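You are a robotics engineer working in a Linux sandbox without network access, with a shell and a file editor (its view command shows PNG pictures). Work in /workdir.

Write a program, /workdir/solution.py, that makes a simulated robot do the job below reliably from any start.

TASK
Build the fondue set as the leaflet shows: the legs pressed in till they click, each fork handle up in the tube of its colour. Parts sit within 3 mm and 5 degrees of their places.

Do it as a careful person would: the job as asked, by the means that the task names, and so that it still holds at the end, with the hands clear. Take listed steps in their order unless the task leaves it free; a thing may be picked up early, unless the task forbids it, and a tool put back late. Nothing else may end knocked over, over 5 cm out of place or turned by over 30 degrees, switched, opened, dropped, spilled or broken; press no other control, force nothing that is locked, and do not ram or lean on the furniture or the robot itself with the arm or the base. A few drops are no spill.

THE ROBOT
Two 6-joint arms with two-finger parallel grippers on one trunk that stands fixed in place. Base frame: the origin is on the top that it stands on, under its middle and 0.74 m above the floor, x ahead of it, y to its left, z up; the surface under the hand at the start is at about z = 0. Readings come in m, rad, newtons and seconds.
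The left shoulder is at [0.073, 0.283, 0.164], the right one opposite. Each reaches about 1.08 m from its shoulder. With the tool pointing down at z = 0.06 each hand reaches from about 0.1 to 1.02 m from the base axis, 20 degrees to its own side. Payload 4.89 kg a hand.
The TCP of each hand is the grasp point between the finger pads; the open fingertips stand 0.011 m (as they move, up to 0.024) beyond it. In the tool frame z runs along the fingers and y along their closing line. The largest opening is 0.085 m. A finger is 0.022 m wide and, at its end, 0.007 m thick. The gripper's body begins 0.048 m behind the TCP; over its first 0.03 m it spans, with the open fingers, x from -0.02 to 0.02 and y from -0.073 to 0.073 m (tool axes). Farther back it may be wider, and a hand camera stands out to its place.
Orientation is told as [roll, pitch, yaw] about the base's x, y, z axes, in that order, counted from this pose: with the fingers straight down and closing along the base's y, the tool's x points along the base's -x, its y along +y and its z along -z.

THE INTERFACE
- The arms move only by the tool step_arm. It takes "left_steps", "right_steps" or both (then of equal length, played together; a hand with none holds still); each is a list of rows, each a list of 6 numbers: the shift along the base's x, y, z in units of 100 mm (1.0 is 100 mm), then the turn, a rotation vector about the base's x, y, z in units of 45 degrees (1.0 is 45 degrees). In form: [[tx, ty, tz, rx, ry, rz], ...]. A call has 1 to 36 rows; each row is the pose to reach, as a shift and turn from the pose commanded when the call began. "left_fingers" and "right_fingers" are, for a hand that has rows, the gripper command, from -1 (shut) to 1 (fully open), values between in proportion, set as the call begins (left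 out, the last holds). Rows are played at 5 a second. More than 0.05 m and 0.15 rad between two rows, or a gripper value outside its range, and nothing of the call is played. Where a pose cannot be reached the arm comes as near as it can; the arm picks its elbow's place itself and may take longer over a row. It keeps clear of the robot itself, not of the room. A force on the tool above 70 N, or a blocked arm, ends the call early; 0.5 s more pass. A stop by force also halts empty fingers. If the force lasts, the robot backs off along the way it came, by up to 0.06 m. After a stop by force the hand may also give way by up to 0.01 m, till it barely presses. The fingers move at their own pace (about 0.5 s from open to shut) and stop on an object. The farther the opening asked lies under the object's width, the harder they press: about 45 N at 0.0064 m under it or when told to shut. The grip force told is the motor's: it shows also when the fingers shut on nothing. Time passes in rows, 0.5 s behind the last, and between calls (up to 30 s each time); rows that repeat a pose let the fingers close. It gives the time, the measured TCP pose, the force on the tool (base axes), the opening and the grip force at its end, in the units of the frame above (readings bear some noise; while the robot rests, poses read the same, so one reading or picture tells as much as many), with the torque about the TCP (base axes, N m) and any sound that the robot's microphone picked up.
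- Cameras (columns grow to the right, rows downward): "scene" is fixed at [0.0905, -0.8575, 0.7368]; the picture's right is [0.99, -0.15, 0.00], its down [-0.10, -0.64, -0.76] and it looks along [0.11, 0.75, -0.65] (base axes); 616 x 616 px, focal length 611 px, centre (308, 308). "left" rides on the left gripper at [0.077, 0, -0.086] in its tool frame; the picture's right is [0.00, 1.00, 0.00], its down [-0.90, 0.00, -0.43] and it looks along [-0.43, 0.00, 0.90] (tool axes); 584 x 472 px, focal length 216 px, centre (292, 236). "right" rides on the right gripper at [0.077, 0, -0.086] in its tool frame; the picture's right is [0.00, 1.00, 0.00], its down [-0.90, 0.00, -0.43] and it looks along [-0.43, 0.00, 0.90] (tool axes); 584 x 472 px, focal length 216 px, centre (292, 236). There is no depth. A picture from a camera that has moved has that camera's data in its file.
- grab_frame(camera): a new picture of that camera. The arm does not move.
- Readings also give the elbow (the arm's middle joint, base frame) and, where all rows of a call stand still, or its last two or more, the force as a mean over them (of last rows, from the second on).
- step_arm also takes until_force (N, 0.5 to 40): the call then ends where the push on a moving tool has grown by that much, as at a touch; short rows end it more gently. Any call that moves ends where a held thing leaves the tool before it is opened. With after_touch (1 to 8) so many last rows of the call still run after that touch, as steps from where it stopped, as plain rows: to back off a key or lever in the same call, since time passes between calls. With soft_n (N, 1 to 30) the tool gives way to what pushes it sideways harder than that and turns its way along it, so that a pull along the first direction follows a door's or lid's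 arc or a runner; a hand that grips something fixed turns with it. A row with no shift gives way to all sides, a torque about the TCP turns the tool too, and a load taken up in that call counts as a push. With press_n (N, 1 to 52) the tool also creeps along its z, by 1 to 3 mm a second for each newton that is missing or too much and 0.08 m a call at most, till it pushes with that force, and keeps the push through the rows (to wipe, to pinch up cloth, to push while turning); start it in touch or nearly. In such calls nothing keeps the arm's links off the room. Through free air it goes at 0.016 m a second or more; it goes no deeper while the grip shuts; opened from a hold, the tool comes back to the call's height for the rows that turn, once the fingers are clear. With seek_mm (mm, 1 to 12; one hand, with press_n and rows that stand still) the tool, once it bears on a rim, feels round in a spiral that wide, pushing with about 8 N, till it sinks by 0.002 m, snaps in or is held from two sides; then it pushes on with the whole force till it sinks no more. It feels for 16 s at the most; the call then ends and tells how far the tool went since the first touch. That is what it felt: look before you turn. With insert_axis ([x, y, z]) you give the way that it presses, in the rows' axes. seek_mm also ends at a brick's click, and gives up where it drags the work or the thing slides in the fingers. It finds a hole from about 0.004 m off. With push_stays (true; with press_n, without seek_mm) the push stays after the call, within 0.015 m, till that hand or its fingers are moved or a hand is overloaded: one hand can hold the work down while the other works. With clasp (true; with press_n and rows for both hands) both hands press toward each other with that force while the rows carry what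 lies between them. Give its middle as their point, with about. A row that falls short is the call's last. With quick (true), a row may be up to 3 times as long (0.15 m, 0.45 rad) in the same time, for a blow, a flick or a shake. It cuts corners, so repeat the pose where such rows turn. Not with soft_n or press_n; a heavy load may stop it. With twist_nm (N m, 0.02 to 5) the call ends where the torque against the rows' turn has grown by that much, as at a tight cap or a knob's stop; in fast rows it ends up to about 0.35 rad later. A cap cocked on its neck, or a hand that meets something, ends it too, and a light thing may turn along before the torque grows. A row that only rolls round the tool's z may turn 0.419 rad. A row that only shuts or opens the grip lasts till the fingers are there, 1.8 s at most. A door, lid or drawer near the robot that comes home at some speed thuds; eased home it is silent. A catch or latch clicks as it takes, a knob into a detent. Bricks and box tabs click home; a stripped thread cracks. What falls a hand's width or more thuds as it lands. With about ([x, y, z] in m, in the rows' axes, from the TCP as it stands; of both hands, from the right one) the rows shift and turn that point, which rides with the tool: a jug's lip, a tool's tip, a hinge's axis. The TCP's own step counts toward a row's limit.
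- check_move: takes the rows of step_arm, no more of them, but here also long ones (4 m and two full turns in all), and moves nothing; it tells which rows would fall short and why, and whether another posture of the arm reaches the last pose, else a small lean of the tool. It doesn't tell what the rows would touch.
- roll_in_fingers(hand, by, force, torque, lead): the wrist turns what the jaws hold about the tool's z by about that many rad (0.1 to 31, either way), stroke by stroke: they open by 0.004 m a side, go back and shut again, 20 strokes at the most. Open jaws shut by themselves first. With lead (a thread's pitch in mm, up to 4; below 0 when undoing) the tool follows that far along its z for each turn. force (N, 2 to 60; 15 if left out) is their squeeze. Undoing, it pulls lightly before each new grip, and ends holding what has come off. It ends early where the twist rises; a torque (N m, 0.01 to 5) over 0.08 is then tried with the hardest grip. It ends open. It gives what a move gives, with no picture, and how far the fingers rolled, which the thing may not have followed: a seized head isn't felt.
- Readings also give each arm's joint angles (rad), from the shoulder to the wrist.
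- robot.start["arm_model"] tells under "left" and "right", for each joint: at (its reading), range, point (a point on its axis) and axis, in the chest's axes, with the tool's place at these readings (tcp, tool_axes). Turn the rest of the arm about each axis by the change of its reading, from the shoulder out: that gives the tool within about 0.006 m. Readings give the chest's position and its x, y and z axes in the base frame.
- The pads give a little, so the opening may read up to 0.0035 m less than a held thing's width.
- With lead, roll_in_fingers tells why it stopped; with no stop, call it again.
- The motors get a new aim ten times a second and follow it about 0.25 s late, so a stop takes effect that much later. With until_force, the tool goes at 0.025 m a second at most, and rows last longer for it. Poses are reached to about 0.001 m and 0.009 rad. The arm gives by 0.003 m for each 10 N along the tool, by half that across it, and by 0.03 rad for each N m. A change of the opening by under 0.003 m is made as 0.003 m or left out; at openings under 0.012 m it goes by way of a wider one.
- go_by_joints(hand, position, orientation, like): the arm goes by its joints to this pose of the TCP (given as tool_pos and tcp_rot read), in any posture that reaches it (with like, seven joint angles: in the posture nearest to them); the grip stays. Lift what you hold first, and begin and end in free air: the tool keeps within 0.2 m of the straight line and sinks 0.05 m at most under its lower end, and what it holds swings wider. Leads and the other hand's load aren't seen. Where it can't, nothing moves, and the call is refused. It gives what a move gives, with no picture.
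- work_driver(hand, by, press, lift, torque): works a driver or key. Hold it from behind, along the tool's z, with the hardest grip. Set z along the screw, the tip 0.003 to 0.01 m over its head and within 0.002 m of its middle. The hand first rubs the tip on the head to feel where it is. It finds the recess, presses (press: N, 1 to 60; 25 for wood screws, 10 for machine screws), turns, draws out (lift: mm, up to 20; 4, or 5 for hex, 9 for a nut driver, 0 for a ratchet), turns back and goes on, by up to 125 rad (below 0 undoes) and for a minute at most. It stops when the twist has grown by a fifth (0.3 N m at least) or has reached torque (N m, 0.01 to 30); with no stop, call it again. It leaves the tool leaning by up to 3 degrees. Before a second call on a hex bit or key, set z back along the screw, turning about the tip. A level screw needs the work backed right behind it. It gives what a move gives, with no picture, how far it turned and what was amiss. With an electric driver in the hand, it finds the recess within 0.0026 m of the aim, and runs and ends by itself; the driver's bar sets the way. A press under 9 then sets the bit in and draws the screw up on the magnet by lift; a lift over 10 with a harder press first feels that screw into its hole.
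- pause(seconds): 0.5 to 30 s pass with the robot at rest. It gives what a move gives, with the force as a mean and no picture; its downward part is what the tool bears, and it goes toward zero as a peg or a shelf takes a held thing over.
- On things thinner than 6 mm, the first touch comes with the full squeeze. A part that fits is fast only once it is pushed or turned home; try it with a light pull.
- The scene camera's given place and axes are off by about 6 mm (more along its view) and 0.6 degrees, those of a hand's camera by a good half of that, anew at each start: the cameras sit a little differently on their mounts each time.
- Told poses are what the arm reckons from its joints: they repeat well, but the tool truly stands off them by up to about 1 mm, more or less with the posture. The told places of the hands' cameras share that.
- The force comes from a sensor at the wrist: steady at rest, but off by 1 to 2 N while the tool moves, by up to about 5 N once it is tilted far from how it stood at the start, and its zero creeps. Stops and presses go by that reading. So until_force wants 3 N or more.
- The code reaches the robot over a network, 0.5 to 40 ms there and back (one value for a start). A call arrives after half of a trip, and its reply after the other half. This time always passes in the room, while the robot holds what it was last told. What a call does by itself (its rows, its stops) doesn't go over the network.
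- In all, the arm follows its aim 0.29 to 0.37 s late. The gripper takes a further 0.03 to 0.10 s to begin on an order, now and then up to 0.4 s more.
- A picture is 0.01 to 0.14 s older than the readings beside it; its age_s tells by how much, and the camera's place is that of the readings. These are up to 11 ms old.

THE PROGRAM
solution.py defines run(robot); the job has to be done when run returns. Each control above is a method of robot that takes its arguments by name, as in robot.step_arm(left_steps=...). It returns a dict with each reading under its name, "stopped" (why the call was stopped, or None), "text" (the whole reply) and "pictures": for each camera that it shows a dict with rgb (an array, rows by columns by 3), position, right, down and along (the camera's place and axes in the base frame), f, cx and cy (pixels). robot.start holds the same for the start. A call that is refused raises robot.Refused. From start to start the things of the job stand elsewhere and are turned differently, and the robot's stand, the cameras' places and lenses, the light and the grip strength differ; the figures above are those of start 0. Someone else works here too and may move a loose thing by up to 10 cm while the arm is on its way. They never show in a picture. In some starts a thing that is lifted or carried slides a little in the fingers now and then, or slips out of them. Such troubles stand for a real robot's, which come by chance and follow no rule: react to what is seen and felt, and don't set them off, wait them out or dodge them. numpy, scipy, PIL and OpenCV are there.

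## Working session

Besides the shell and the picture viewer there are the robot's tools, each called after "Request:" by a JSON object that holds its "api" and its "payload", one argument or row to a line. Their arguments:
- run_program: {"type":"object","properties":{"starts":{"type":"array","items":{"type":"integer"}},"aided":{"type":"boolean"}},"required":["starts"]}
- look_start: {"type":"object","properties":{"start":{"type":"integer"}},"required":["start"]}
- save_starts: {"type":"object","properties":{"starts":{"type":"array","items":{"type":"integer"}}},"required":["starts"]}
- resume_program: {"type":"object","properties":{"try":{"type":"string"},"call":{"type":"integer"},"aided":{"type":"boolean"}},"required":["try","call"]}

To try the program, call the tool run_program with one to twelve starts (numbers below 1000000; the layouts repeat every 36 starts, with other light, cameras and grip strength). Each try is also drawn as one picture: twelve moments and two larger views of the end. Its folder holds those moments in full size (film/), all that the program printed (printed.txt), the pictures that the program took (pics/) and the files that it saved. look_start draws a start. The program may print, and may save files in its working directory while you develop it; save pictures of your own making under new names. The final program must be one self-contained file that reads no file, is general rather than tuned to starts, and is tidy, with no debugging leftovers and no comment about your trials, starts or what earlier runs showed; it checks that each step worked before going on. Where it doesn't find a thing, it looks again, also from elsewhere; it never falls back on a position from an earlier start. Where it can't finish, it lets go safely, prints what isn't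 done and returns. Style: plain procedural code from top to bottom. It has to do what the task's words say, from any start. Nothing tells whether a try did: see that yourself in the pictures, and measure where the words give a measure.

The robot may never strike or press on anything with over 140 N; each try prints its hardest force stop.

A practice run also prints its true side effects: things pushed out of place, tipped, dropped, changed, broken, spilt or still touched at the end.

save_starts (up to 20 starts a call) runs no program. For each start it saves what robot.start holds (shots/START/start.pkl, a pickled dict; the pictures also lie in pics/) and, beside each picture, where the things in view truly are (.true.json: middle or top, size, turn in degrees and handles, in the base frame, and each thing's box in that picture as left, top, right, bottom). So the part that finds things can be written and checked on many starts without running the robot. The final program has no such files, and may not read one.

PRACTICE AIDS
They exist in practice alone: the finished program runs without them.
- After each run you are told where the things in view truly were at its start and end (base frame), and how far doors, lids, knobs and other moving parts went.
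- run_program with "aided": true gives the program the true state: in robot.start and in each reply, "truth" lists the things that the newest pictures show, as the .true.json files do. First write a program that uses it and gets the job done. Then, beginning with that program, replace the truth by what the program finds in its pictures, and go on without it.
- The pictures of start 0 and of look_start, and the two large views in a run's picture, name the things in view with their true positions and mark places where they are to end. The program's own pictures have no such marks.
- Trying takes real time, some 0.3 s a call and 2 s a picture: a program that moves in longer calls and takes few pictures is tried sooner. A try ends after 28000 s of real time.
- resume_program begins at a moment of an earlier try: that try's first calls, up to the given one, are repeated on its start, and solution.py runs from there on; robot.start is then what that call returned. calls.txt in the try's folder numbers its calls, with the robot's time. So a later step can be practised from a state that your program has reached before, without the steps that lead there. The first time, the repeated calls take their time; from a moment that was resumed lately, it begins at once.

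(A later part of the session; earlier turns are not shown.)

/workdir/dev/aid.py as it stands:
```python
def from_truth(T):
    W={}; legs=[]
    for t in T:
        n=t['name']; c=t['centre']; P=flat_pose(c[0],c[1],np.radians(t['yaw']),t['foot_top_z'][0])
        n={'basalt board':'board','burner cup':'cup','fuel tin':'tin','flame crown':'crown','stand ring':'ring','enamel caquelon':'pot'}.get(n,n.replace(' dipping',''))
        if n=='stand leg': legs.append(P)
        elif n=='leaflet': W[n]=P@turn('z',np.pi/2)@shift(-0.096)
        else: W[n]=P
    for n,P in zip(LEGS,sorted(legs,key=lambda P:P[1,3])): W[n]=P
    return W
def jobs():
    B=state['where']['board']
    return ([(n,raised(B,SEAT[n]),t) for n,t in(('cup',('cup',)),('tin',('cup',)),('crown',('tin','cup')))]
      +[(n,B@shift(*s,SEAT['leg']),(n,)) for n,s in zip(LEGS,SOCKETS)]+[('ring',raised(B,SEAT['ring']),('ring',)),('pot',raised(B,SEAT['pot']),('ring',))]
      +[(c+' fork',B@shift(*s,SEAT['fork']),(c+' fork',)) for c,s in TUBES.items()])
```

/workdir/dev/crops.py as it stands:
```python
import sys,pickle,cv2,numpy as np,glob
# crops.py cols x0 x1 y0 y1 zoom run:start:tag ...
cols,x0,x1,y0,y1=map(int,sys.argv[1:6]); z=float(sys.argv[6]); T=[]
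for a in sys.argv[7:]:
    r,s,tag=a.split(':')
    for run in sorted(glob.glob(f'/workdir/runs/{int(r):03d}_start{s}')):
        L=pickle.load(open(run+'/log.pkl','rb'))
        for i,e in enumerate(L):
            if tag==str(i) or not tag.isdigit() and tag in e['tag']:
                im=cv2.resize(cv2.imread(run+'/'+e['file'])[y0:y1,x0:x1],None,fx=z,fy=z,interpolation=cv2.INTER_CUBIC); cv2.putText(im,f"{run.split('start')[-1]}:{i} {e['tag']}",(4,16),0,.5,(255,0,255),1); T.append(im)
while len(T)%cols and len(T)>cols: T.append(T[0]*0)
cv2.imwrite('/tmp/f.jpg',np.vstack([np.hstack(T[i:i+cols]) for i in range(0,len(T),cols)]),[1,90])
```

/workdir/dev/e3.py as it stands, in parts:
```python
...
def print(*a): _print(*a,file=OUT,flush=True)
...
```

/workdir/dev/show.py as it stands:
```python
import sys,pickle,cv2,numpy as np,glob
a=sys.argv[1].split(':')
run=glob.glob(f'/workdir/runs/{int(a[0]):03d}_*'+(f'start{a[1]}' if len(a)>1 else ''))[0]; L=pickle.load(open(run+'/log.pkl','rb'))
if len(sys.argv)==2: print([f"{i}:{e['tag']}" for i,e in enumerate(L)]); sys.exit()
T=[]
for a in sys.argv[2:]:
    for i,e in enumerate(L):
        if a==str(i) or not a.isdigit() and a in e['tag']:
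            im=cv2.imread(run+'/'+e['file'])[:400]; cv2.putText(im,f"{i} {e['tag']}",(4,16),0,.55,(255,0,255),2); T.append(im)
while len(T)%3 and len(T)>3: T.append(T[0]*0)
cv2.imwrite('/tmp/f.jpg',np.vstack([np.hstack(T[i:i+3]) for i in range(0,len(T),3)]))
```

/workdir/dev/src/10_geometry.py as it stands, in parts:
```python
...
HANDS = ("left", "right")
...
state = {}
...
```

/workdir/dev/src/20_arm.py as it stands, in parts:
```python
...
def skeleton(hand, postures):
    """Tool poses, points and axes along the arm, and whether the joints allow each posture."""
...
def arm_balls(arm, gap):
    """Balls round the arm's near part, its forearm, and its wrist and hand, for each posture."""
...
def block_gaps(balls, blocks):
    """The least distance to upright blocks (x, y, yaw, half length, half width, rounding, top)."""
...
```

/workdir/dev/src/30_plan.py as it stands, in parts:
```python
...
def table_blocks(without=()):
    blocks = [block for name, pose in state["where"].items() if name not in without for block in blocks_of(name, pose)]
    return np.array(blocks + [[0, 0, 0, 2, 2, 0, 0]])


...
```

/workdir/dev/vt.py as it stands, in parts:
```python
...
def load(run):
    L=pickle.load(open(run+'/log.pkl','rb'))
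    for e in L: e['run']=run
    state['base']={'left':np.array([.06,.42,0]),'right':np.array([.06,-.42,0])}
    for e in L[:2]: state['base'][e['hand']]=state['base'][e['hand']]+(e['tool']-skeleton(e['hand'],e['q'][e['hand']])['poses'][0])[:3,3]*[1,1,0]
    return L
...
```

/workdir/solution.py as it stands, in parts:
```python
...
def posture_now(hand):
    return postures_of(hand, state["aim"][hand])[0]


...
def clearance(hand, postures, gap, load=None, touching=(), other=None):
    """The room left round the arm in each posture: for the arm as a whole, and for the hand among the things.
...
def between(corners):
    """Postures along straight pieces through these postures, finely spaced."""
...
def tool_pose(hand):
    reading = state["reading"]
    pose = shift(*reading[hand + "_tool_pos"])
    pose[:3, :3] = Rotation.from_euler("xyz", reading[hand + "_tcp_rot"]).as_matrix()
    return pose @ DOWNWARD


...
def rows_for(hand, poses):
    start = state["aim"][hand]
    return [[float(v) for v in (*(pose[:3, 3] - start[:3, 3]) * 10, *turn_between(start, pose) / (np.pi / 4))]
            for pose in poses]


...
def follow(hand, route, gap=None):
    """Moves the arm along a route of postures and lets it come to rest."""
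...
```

View /tmp/f.jpg

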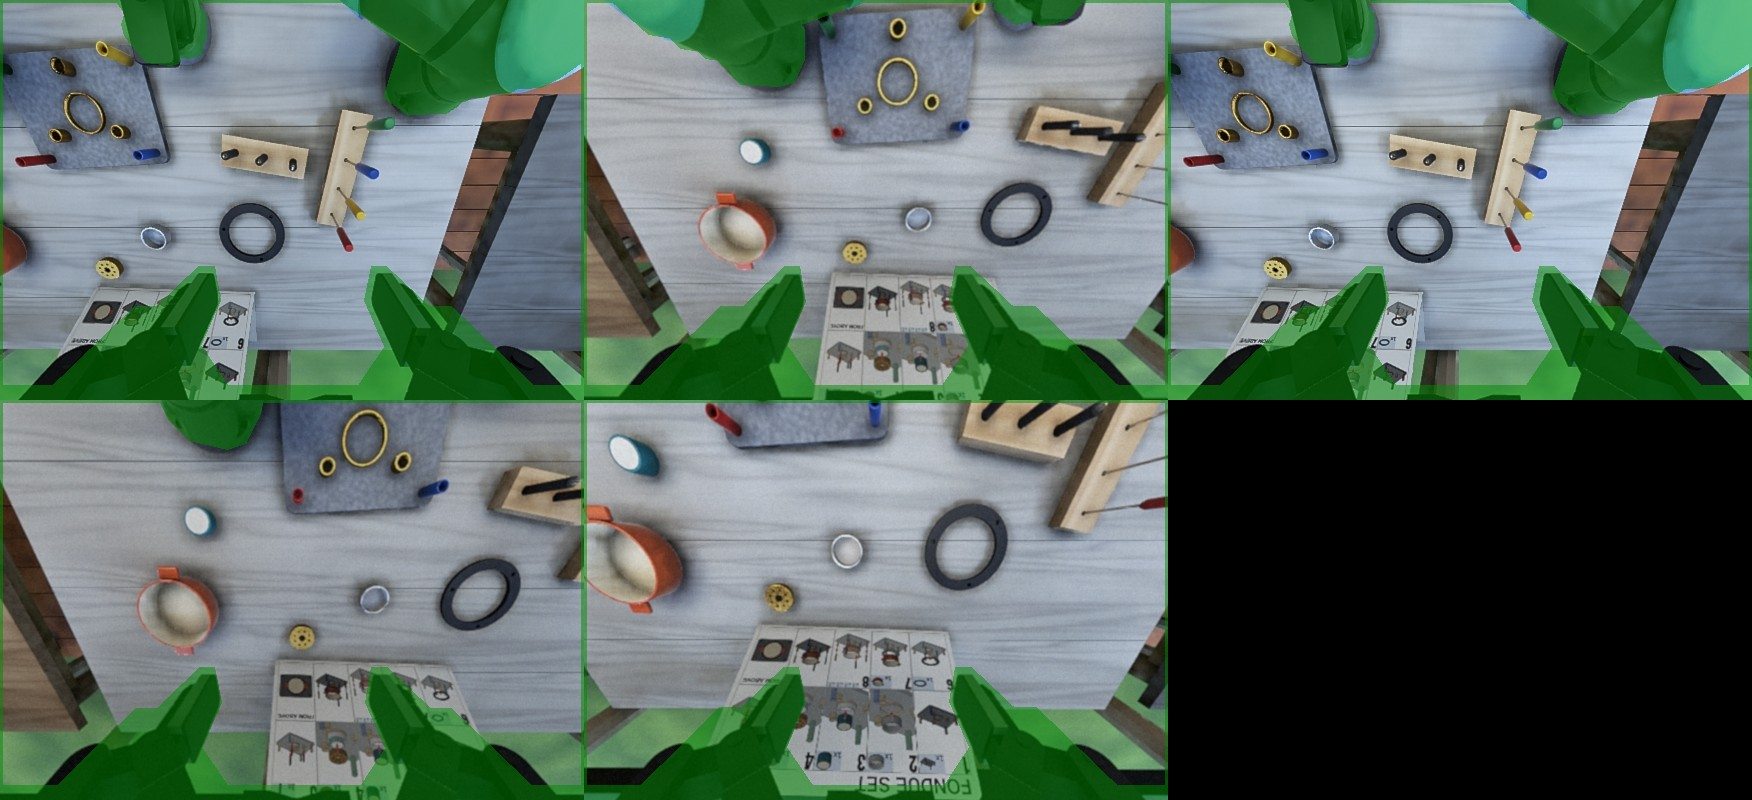

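```bash
cd /workdir
grep -n "" runs/006_start2/calls.txt | awk -F: '$1>48 && $1<58' | cut -c1-250; sed -n 28,33p runs/006_start2/notes.txt | cut -c1-200; echo; sed -n 14,32p runs/006_start1/calls.txt | cut -c1-160; cat > /tmp/t8.py <<'E'
exec(open('/workdir/dev/vt.py').read())
L=load('/workdir/runs/006_start1')
for e in L[:11]: print(e['tag'],e['hand'],e['q']['left'],e['q']['right'])
L=load('/workdir/runs/006_start2')
for e in L[19:23]: print(e['tag'],e['hand'],e['q']['left'],e['q']['right'])
print(state['base'])
print(np.array([[pickle.load(open(f'/workdir/shots/{s}/start.pkl','rb'))[h+'_joint angles'][0] for s in range(20)] for h in HANDS]))
E
OPENBLAS_NUM_THREADS=1 python /tmp/t8.py
```

```text
49:49 87.8 s grab_frame
50:50 89.5 s step_arm
51:51 91.7 s step_arm
52:52 91.7 s grab_frame
53:53 93.8 s step_arm
54:54 93.8 s grab_frame
55:55 95.0 s step_arm
56:56 98.7 s step_arm
57:57 100.3 s step_arm
   bottom [0.2845 0.1962 0.0202] target [0.284 0.196 0.02 ]
open    r t=100.3 p=[0.2846, 0.1963, 0.0646] F=[0.1, 0.4, 0.4] g=0.0641/0.0 
   truth [('basalt board', [0.284, 0.196, 0.036], [0.0, 0.071], -175.0, 0), ('fuel tin', [0.284, 0.196, 0.036], [0.02, 0.052], -130.0, 0)]
===== crown left tilt 0
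TRIP FAILl t=107.8 p=[0.2602, 0.2855, 0.6406] F=[0.1, -0.2, -0.5] g=0.0703/0.0 ["right hand out of reach, approached as far as the arm can: row 1 (row 1: the arm would meet the robot's body; short by 
===== first leg left tilt 12

14 21.3 s grab_frame
15 25.2 s step_arm
16 25.2 s grab_frame
17 29.1 s step_arm
18 29.2 s grab_frame
19 32.3 s step_arm
20 35.2 s step_arm
21 39.0 s step_arm
22 42.7 s step_arm
23 42.7 s grab_frame
24 46.6 s step_arm
25 46.7 s grab_frame
26 50.6 s step_arm
27 50.6 s grab_frame
28 54.6 s step_arm
29 58.5 s step_arm
30 61.8 s step_arm
31 65.0 s step_arm
32 65.1 s grab_frame
survey left [ 0.46  0.26  0.38 -0.    1.57  0.46] [ 0.25  0.26  0.38 -0.    1.57  0.25]
survey right [ 0.46  0.26  0.38 -0.    1.57  0.46] [ 0.25  0.26  0.38 -0.    1.57  0.25]
survey left [ 0.46  0.26  0.38 -0.    1.57  0.46] [ 0.25  0.26  0.38 -0.    1.57  0.25]
survey right [ 0.46  0.26  0.38 -0.    1.57  0.46] [-0.05  0.26  0.36  0.    1.57 -0.05]
survey right [ 0.46  0.26  0.38 -0.    1.57  0.46] [ 0.48  0.48  0.36 -0.    1.57  0.48]
calib left [ 1.28  0.61  0.13 -0.    1.57 -1.08] [ 1.57  0.2   0.64 -0.    1.57  0.48]
calib left [1.23 0.61 0.2  0.   1.57 0.62] [ 1.57  0.2   0.64 -0.    1.57  0.48]
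calib left [1.22 0.58 0.13 0.   1.57 2.36] [ 1.57  0.2   0.64 -0.    1.57  0.48]
calib right [-0.08  0.36  0.36 -0.    1.57  1.5 ] [ 0.59  0.18  0.13 -0.    1.57  1.73]
calib right [-0.08  0.36  0.36 -0.    1.57  1.5 ] [0.69 0.21 0.2  0.   1.57 0.08]
calib right [-0.08  0.36  0.36 -0.    1.57  1.5 ] [ 0.79  0.21  0.13 -0.    1.57 -1.56]
over tin right [ 0.    0.2   0.64 -0.    1.57 -0.09] [ 1.02  0.64  0.13 -0.    1.57 -0.12]
after tin right [ 0.    0.2   0.64 -0.    1.57 -0.09] [ 1.02  0.64  0.13 -0.01  1.57 -0.12]
pick first leg left [-0.4   0.18  0.16  0.11  1.75 -1.04] [ 1.45  0.37  0.65 -0.    1.57 -0.11]
at first leg left [-0.4   0.18  0.09  0.11  1.75 -1.04] [ 1.45  0.37  0.65 -0.    1.57 -0.11]
{'left': array([0.06, 0.42, 0.  ]), 'right': array([ 0.06, -0.42,  0.  ])}
[[-0.09  0.46 -0.85 -0.22 -0.07 -0.59 -0.46 -0.3   0.25 -0.15  0.01 -0.39 -0.69 -0.23 -0.6   0.15 -0.09 -0.35 -0.13 -0.33]
 [ 0.7   0.25  0.7   0.38  0.54  0.68  0.72  0.44  0.01 -0.03  0.68  0.52  0.69  0.5   0.74  0.01  0.01  0.46  0.29  0.59]]
```

```bash
cd /workdir; cat > /tmp/t8.py <<'E'
exec(open('/workdir/dev/vt.py').read())
np.set_printoptions(precision=3)
L=load('/workdir/runs/006_start1'); print(state['base'])
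for i in (0,2,7,8,9,52): print(i,[(t['name'][:6],t['centre'][:2],t['tilt'],t['yaw']) for t in L[i]['truth'] if 'fork' in t['name']])
print([t['name'] for e in L[:5] for t in e['truth'] if 'green' in t['name']])
state['where']=from_truth({(t['name'],tuple(t['centre'])):t for e in L[:5] for t in e['truth']}.values()); state['held']=()
near=arm_balls(skeleton('left',L[8]['q']['left']),.085)[0]
print(block_gaps(near[:,5:],table_blocks()), near[0,5:12])
E
OPENBLAS_NUM_THREADS=1 python /tmp/t8.py; sed -n 1,12p runs/006_start1/notes.txt | cut -c1-200; grep -il leant runs/006*/notes.txt; python dev/show.py 6:1 8 9 10
```

```text
{'left': array([0.06 , 0.419, 0.   ]), 'right': array([ 0.06, -0.42,  0.  ])}
0 [('green ', [0.149, 0.292], 0, -100.0), ('blue d', [0.204, 0.283], 0, -100.0), ('yellow', [0.258, 0.274], 0, -100.0), ('red di', [0.31, 0.264], 2, -100.0), ('fork r', [0.231, 0.278], 0, -10.0)]
2 [('green ', [0.149, 0.292], 0, -100.0), ('blue d', [0.204, 0.283], 0, -100.0), ('yellow', [0.258, 0.274], 0, -100.0), ('red di', [0.31, 0.264], 2, -100.0), ('fork r', [0.231, 0.278], 0, -10.0)]
7 [('green ', [0.149, 0.292], 0, -100.0), ('blue d', [0.204, 0.283], 0, -100.0), ('yellow', [0.258, 0.274], 0, -100.0), ('red di', [0.31, 0.264], 2, -100.0)]
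8 [('green ', [0.157, 0.297], 2, -101.0), ('blue d', [0.208, 0.285], 0, -101.0), ('yellow', [0.262, 0.275], 0, -101.0), ('red di', [0.319, 0.263], 2, -101.0), ('fork r', [0.235, 0.28], 0, -11.0)]
9 [('green ', [0.157, 0.297], 2, -101.0), ('blue d', [0.208, 0.285], 0, -101.0), ('yellow', [0.262, 0.275], 0, -101.0), ('red di', [0.319, 0.263], 2, -101.0), ('fork r', [0.235, 0.28], 0, -11.0)]
52 [('green ', [0.157, 0.297], 2, -101.0), ('blue d', [0.208, 0.285], 0, -101.0), ('yellow', [0.262, 0.275], 0, -101.0), ('red di', [0.319, 0.263], 2, -101.0), ('fork r', [0.235, 0.28], 0, -11.0)]
['green dipping fork', 'green dipping fork', 'green dipping fork', 'green dipping fork', 'green dipping fork']
[0.008] [[0.064 0.37  0.164 0.064]
 [0.066 0.342 0.164 0.064]
 [0.069 0.314 0.164 0.064]
 [0.071 0.286 0.164 0.064]
 [0.073 0.258 0.164 0.064]
 [0.071 0.282 0.164 0.052]
 [0.058 0.281 0.204 0.052]]
up      l t=1.7 p=[0.2338, 0.185, 0.3804] F=[0.1, -0.4, -0.5] g=0.0853/0.1 
up      r t=4.8 p=[0.2788, -0.226, 0.3795] F=[0.3, 0.4, -0.8] g=0.0853/0.0 
False
True
True
['board', 'cup', 'crown', 'ring', 'pot', 'green fork', 'blue fork', 'yellow fork', 'red fork', 'leaflet', 'leg rack', 'fork rack', 'tin', 'first leg', 'second leg', 'third leg']
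===== cup left tilt 0
down    l t=68.2 p=[0.3739, -0.1352, 0.0317] F=[0.0, 0.0, 0.1] g=0.0705/0.1 
shut    l t=69.9 p=[0.3739, -0.1353, 0.0319] F=[-0.2, 0.5, 2.8] g=0.0555/41.0 
lift    l t=72.2 p=[0.3739, -0.135, 0.1115] F=[-0.3, -0.5, -1.1] g=0.0555/40.8 
   inhand burner cup [ 0.5 -0.9 -0.4] tilt 0 
over    l t=74.7 p=[0.1241, -0.192, 0.1228] F=[0.6, 0.2, -2.0] g=0.0555/40.8 
```

```bash
cd /workdir; cat > dev/e4.py <<'E'
import pickle
def run(robot):
    d=robot.start
    state.update(robot=robot,base={h:np.array(d['arm_model'][h]['point'][0])*[1,1,0] for h in HANDS},reading=d,held=(),where={})
    state['aim']={h:tool_pose(h) for h in HANDS}
    for h in HANDS:
        q=posture_now(h); a=q.copy(); a[2]=max(q[2],.34); a[1]=min(a[1],.7); sw=max(q[0],0); b=np.array([sw,.36,.36,0,np.pi/2,sw])
        follow(h,between([q,a,b]))
    R=[]
    for z in (.1,.25,.36,.5,.64):
        for reach in (.2,.28,.36,.5):
            q=posture_now('right'); sw=np.arange(.9,2.0,.07)
            Q=[np.array([.7,reach,z,0,np.pi/2,0])]+[np.array([s,reach,z,0,np.pi/2,0]) for s in sw]
            r=robot.check_move(right_steps=rows_for('right',skeleton('right',np.array(Q))['poses']))
            R.append((np.array(Q),r['text'],clearance('right',np.array(Q),.085)[0]))
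    pickle.dump(R,open('R.pkl','wb'))
    for sw in np.arange(.1,-.2,-.02):
        q=posture_now('left'); b=q.copy(); b[0]=sw
        follow('left',between([q,b]))
        T=robot.grab_frame(camera='right')['truth']
        print(round(sw,2),state['reading']['left_joint angles'][0],[(t['centre'],t['tilt']) for t in T if 'green' in t['name']])
E
cat dev/src/[1-4]*.py dev/e4.py > solution.py
```

```text
(no output)
```

Request:
{"api": "run_program", "payload": {
  "starts": [1],
  "aided": true
}}

```text
start 1: the program ran to its end; ended at 23 s after 54 calls; force stops 0; side effects: dip fork green is still touched; picture: runs/007_start1/film.png
truly, at the start (base frame, m): basalt board middle [0.124, -0.192, 0.036], turned 93.0 degrees; burner cup middle [0.374, -0.135, 0.012], turned 63.0 degrees; flame crown middle [0.463, -0.28, 0.009], turned -154.0 degrees; stand ring middle [0.372, 0.087, 0.005], turned -75.0 degrees; enamel caquelon middle [0.392, -0.52, 0.035], turned -2.0 degrees; green dipping fork middle [0.149, 0.292, 0.101], turned -100.0 degrees; blue dipping fork middle [0.204, 0.283, 0.101], turned -100.0 degrees; yellow dipping fork middle [0.258, 0.274, 0.101], turned -100.0 degrees; red dipping fork middle [0.31, 0.264, 0.101], turned -100.0 degrees; stand leg middle [0.208, 0.183, 0.057], turned 81.0 degrees; stand leg middle [0.199, 0.129, 0.057], turned 81.0 degrees; stand leg middle [0.19, 0.074, 0.057], turned 81.0 degrees; leaflet middle [0.629, -0.135, 0.133], turned -92.0 degrees; leg rack middle [0.199, 0.129, 0.016], turned -99.0 degrees; fork rack middle [0.231, 0.278, 0.016], turned -10.0 degrees
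truly, at the end (base frame, m): basalt board middle [0.124, -0.192, 0.036], turned 93.0 degrees; burner cup middle [0.374, -0.135, 0.012], turned 63.0 degrees; fuel tin middle [0.234, -0.463, 0.016], turned -81.0 degrees; flame crown middle [0.463, -0.28, 0.009], turned -154.0 degrees; stand ring middle [0.372, 0.087, 0.005], turned -75.0 degrees; enamel caquelon middle [0.392, -0.52, 0.035], turned -2.0 degrees; green dipping fork middle [0.171, 0.308, 0.101], turned -116.0 degrees; blue dipping fork middle [0.221, 0.293, 0.101], turned -105.0 degrees; yellow dipping fork middle [0.273, 0.279, 0.101], turned -105.0 degrees; red dipping fork middle [0.324, 0.263, 0.101], turned -105.0 degrees; stand leg middle [0.208, 0.183, 0.057], turned 81.0 degrees; stand leg middle [0.199, 0.129, 0.057], turned 81.0 degrees; stand leg middle [0.19, 0.074, 0.057], turned 81.0 degrees; leaflet middle [0.629, -0.135, 0.133], turned -92.0 degrees; fork rack middle [0.247, 0.285, 0.016], turned -15.0 degrees
0.1 0.099 [([0.149, 0.292, 0.101], 0)]
0.08 0.079 [([0.149, 0.292, 0.101], 0)]
0.06 0.059 [([0.149, 0.292, 0.101], 0)]
0.04 0.04 [([0.149, 0.292, 0.101], 0)]
0.02 0.021 [([0.149, 0.292, 0.101], 0)]
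-0.0 0.0 [([0.15, 0.293, 0.101], 0)]
-0.02 -0.017 [([0.151, 0.293, 0.101], 1)]
-0.04 -0.038 [([0.152, 0.294, 0.101], 2)]
-0.06 -0.059 [([0.154, 0.295, 0.101], 2)]
-0.08 -0.08 [([0.157, 0.297, 0.101], 3)]
-0.1 -0.099 [([0.159, 0.298, 0.101], 3)]
-0.12 -0.119 [([0.162, 0.3, 0.101], 3)]
-0.14 -0.138 [([0.164, 0.302, 0.101], 3)]
-0.16 -0.159 [([0.166, 0.304, 0.101], 3)]
-0.18 -0.178 [([0.168, 0.306, 0.101], 3)]
-0.2 -0.201 [([0.171, 0.308, 0.101], 3)]
```

```bash
cd /workdir && ls -la dev dev/src runs && cat dev/src/10_geometry.py dev/src/15_parts.py
```

```text
dev:
total 68
drwxr-xr-x 3 agent agent 4096 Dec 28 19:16 .
drwxr-xr-x 7 agent agent 4096 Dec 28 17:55 ..
-rw-r--r-- 1 agent agent  919 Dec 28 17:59 aid.py
-rw-r--r-- 1 agent agent 1514 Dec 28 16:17 base.py
-rw-r--r-- 1 agent agent  801 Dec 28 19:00 crops.py
-rw-r--r-- 1 agent agent 1553 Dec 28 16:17 e1.py
-rw-r--r-- 1 agent agent 1467 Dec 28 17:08 e2.py
-rw-r--r-- 1 agent agent 5477 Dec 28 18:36 e3.py
-rw-r--r-- 1 agent agent 1185 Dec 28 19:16 e4.py
-rw-r--r-- 1 agent agent 1982 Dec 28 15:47 layouts.py
-rw-r--r-- 1 agent agent 4360 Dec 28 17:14 measure.py
-rw-r--r-- 1 agent agent  655 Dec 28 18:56 show.py
-rw-r--r-- 1 agent agent 1704 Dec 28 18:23 sim.py
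drwxr-xr-x 2 agent agent 4096 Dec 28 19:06 src
-rw-r--r-- 1 agent agent 3895 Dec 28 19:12 vt.py

dev/src:
total 64
drwxr-xr-x 2 agent agent 4096 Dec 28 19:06 .
drwxr-xr-x 3 agent agent 4096 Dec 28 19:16 ..
-rw-r--r-- 1 agent agent 2055 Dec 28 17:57 10_geometry.py
-rw-r--r-- 1 agent agent 3123 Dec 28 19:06 15_parts.py
-rw-r--r-- 1 agent agent 7181 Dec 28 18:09 20_arm.py
-rw-r--r-- 1 agent agent 5959 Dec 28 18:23 30_plan.py
-rw-r--r-- 1 agent agent 3105 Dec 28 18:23 40_move.py
-rw-r--r-- 1 agent agent 5037 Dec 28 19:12 50_outlines.py
-rw-r--r-- 1 agent agent 9933 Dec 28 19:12 52_vision.py
-rw-r--r-- 1 agent agent 4670 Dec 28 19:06 60_grasp.py

runs:
total 52
drwxr-xr-x 13 agent agent 4096 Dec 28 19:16 .
drwxr-xr-x  7 agent agent 4096 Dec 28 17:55 ..
drwxr-xr-x  2 agent agent 4096 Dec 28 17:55 002_start0
drwxr-xr-x  2 agent agent 4096 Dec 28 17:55 003_start18
drwxr-xr-x  4 agent agent 4096 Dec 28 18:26 004_start16
drwxr-xr-x  4 agent agent 4096 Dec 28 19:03 005_start16
drwxr-xr-x  4 agent agent 4096 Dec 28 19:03 006_start0
drwxr-xr-x  4 agent agent 4096 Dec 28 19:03 006_start1
drwxr-xr-x  4 agent agent 4096 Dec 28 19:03 006_start13
drwxr-xr-x  4 agent agent 4096 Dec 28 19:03 006_start2
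drwxr-xr-x  4 agent agent 4096 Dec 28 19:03 006_start4
drwxr-xr-x  4 agent agent 4096 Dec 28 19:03 006_start9
drwxr-xr-x  4 agent agent 4096 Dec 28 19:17 007_start1
"""Builds the fondue set: burner, legs, ring, pot and forks go onto the board in the leaflet's order.

Lengths are in metres, poses are 4 x 4 matrices in the base frame, and a part's own frame has its
origin in the middle of its underside.
"""
import cv2
import numpy as np
from scipy.ndimage import gaussian_filter1d, map_coordinates
from scipy.optimize import least_squares
from scipy.spatial.transform import Rotation

HANDS = ("left", "right")
OTHER = {"left": "right", "right": "left"}
DOWNWARD = np.diag([-1.0, 1.0, -1.0, 1.0])
FULL_GAP = 0.085

# What the program knows while it runs; start_up() fills it.
state = {}


# ---------------------------------------------------------------- poses

def shift(x=0.0, y=0.0, z=0.0):
    pose = np.eye(4)
    pose[:3, 3] = x, y, z
    return pose


def turn(axis, angle):
    i, j = {"x": (1, 2), "y": (2, 0), "z": (0, 1)}[axis]
    pose = np.eye(4)
    pose[i, i] = pose[j, j] = np.cos(angle)
    pose[j, i], pose[i, j] = np.sin(angle), -np.sin(angle)
    return pose


def flat_pose(x, y, yaw=0.0, z=0.0):
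    return shift(x, y, z) @ turn("z", yaw)


def small_pose(values):
    """The pose for a shift and a rotation vector, given as six numbers."""
    pose = shift(*values[:3])
    pose[:3, :3] = Rotation.from_rotvec(values[3:6]).as_matrix()
    return pose


def raised(pose, height):
    return shift(z=height) @ pose


def inverse(pose):
    return np.linalg.inv(pose)


def apply(pose, points):
    return np.asarray(points) @ pose[:3, :3].T + pose[:3, 3]


def yaw_of(pose):
    return np.arctan2(pose[1, 0], pose[0, 0])


def lean_of(pose):
    return np.arccos(np.clip(pose[2, 2], -1, 1))


def apart(a, b):
    """The level distance between two poses."""
    return np.linalg.norm(a[:2, 3] - b[:2, 3])


def turn_between(a, b):
    return Rotation.from_matrix(b[:3, :3] @ a[:3, :3].T).as_rotvec()


def unit(vectors):
    return vectors / (np.linalg.norm(vectors, axis=-1, keepdims=True) + 1e-12)


def wrapped(angle, period=2 * np.pi):
    return (angle + period / 2) % period - period / 2


# ---------------------------------------------------------------- the parts

# Outer radius and height of each kind of part.
SIZE = {"cup": (0.028, 0.024), "tin": (0.0235, 0.032), "crown": (0.028, 0.017), "leg": (0.007, 0.098),
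        "ring": (0.076, 0.010), "pot": (0.067, 0.070), "fork": (0.0065, 0.185)}
BOARD_HALF, BOARD_TOP = (0.1248, 0.0923), 0.0163
THIRDS = np.radians([90, 210, 330])
SOCKETS = 0.066 * np.stack([np.cos(THIRDS), np.sin(THIRDS)], -1)
SOCKET_RADIUS, SOCKET_TOP = 0.0114, 0.0355
COLLAR_RADIUS, COLLAR_TOP = 0.033, 0.0234
TUBES = {"red": (-0.105, -0.072), "green": (-0.105, 0.072), "blue": (0.105, -0.072), "yellow": (0.105, 0.072)}
TUBE_RADIUS, TUBE_TOP = 0.0082, 0.0713
RING_INNER = 0.056
RACK_HALF = {"leg rack": 0.080, "fork rack": 0.1075}
RACK_TOP, RACK_FLOOR, RACK_PITCH = 0.032, 0.008, 0.055
LEAFLET_HALF, LEAFLET_TOP, LEAFLET_SLOPE = 0.21, 0.265, 0.53
LEGS = ("first leg", "second leg", "third leg")
FORKS = tuple(colour + " fork" for colour in TUBES)

# Height of each part's underside when it is in its place.
SEAT = {"cup": 0.016, "tin": 0.020, "crown": 0.040, "leg": 0.016, "ring": 0.104, "pot": 0.102, "fork": 0.016}


def kind_of(name):
    return name.split()[-1]


def blocks_of(name, pose):
    """Upright blocks (x, y, yaw, half length, half width, rounding, top) that enclose a thing."""
    kind, yaw = kind_of(name), yaw_of(pose)

    def block(spot, length, width, rounding, top):
        return [*apply(pose, [*spot, 0.0])[:2], yaw, length, width, rounding, pose[2, 3] + top]

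    if kind == "board":
        return ([block((0, 0), *BOARD_HALF, 0, BOARD_TOP), block((0, 0), 0, 0, COLLAR_RADIUS, COLLAR_TOP)]
                + [block(spot, 0, 0, SOCKET_RADIUS, SOCKET_TOP) for spot in SOCKETS]
                + [block(spot, 0, 0, TUBE_RADIUS, TUBE_TOP) for spot in TUBES.values()])
    if kind == "rack":
        return [block((0, 0), RACK_HALF[name], 0.028, 0, RACK_TOP)]
    if kind == "leaflet":
        return [block((0.1 + LEAFLET_SLOPE * top / 2, 0), 0.1 - LEAFLET_SLOPE * top / 2, LEAFLET_HALF, 0.008, top + 0.012)
                for top in np.linspace(0, LEAFLET_TOP, 10)]
    radius, height = SIZE[kind]
    if lean_of(pose) > 0.7:
        middle = apply(pose, [0, 0, height / 2])
        length = height / 2 * np.sin(lean_of(pose))
        return [[*middle[:2], np.arctan2(pose[1, 2], pose[0, 2]), length, 0, radius, middle[2] + radius]]
    handles = [block((0, 0), 0.088, 0.018, 0, 0.062)] if kind == "pot" else []
    return [block((0, 0), 0, 0, radius, height)] + handles


def balls_of(kind):
    """Balls (x, y, z, radius) that fill a part, in its own frame."""
    radius, height = SIZE[kind]
    if kind in ("leg", "fork"):
        return np.array([[0, 0, z, radius] for z in np.arange(radius, height, 0.015)])
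    size = min(height / 2, radius) + 0.004
    balls = [[(radius - size + 0.004) * np.cos(a), (radius - size + 0.004) * np.sin(a), height / 2, size]
             for a in np.linspace(0, 2 * np.pi, 24 if kind == "ring" else 8, endpoint=False)]
    return np.array(balls + ([[x, 0, 0.055, 0.02] for x in (-0.075, 0.075)] if kind == "pot" else []))
```

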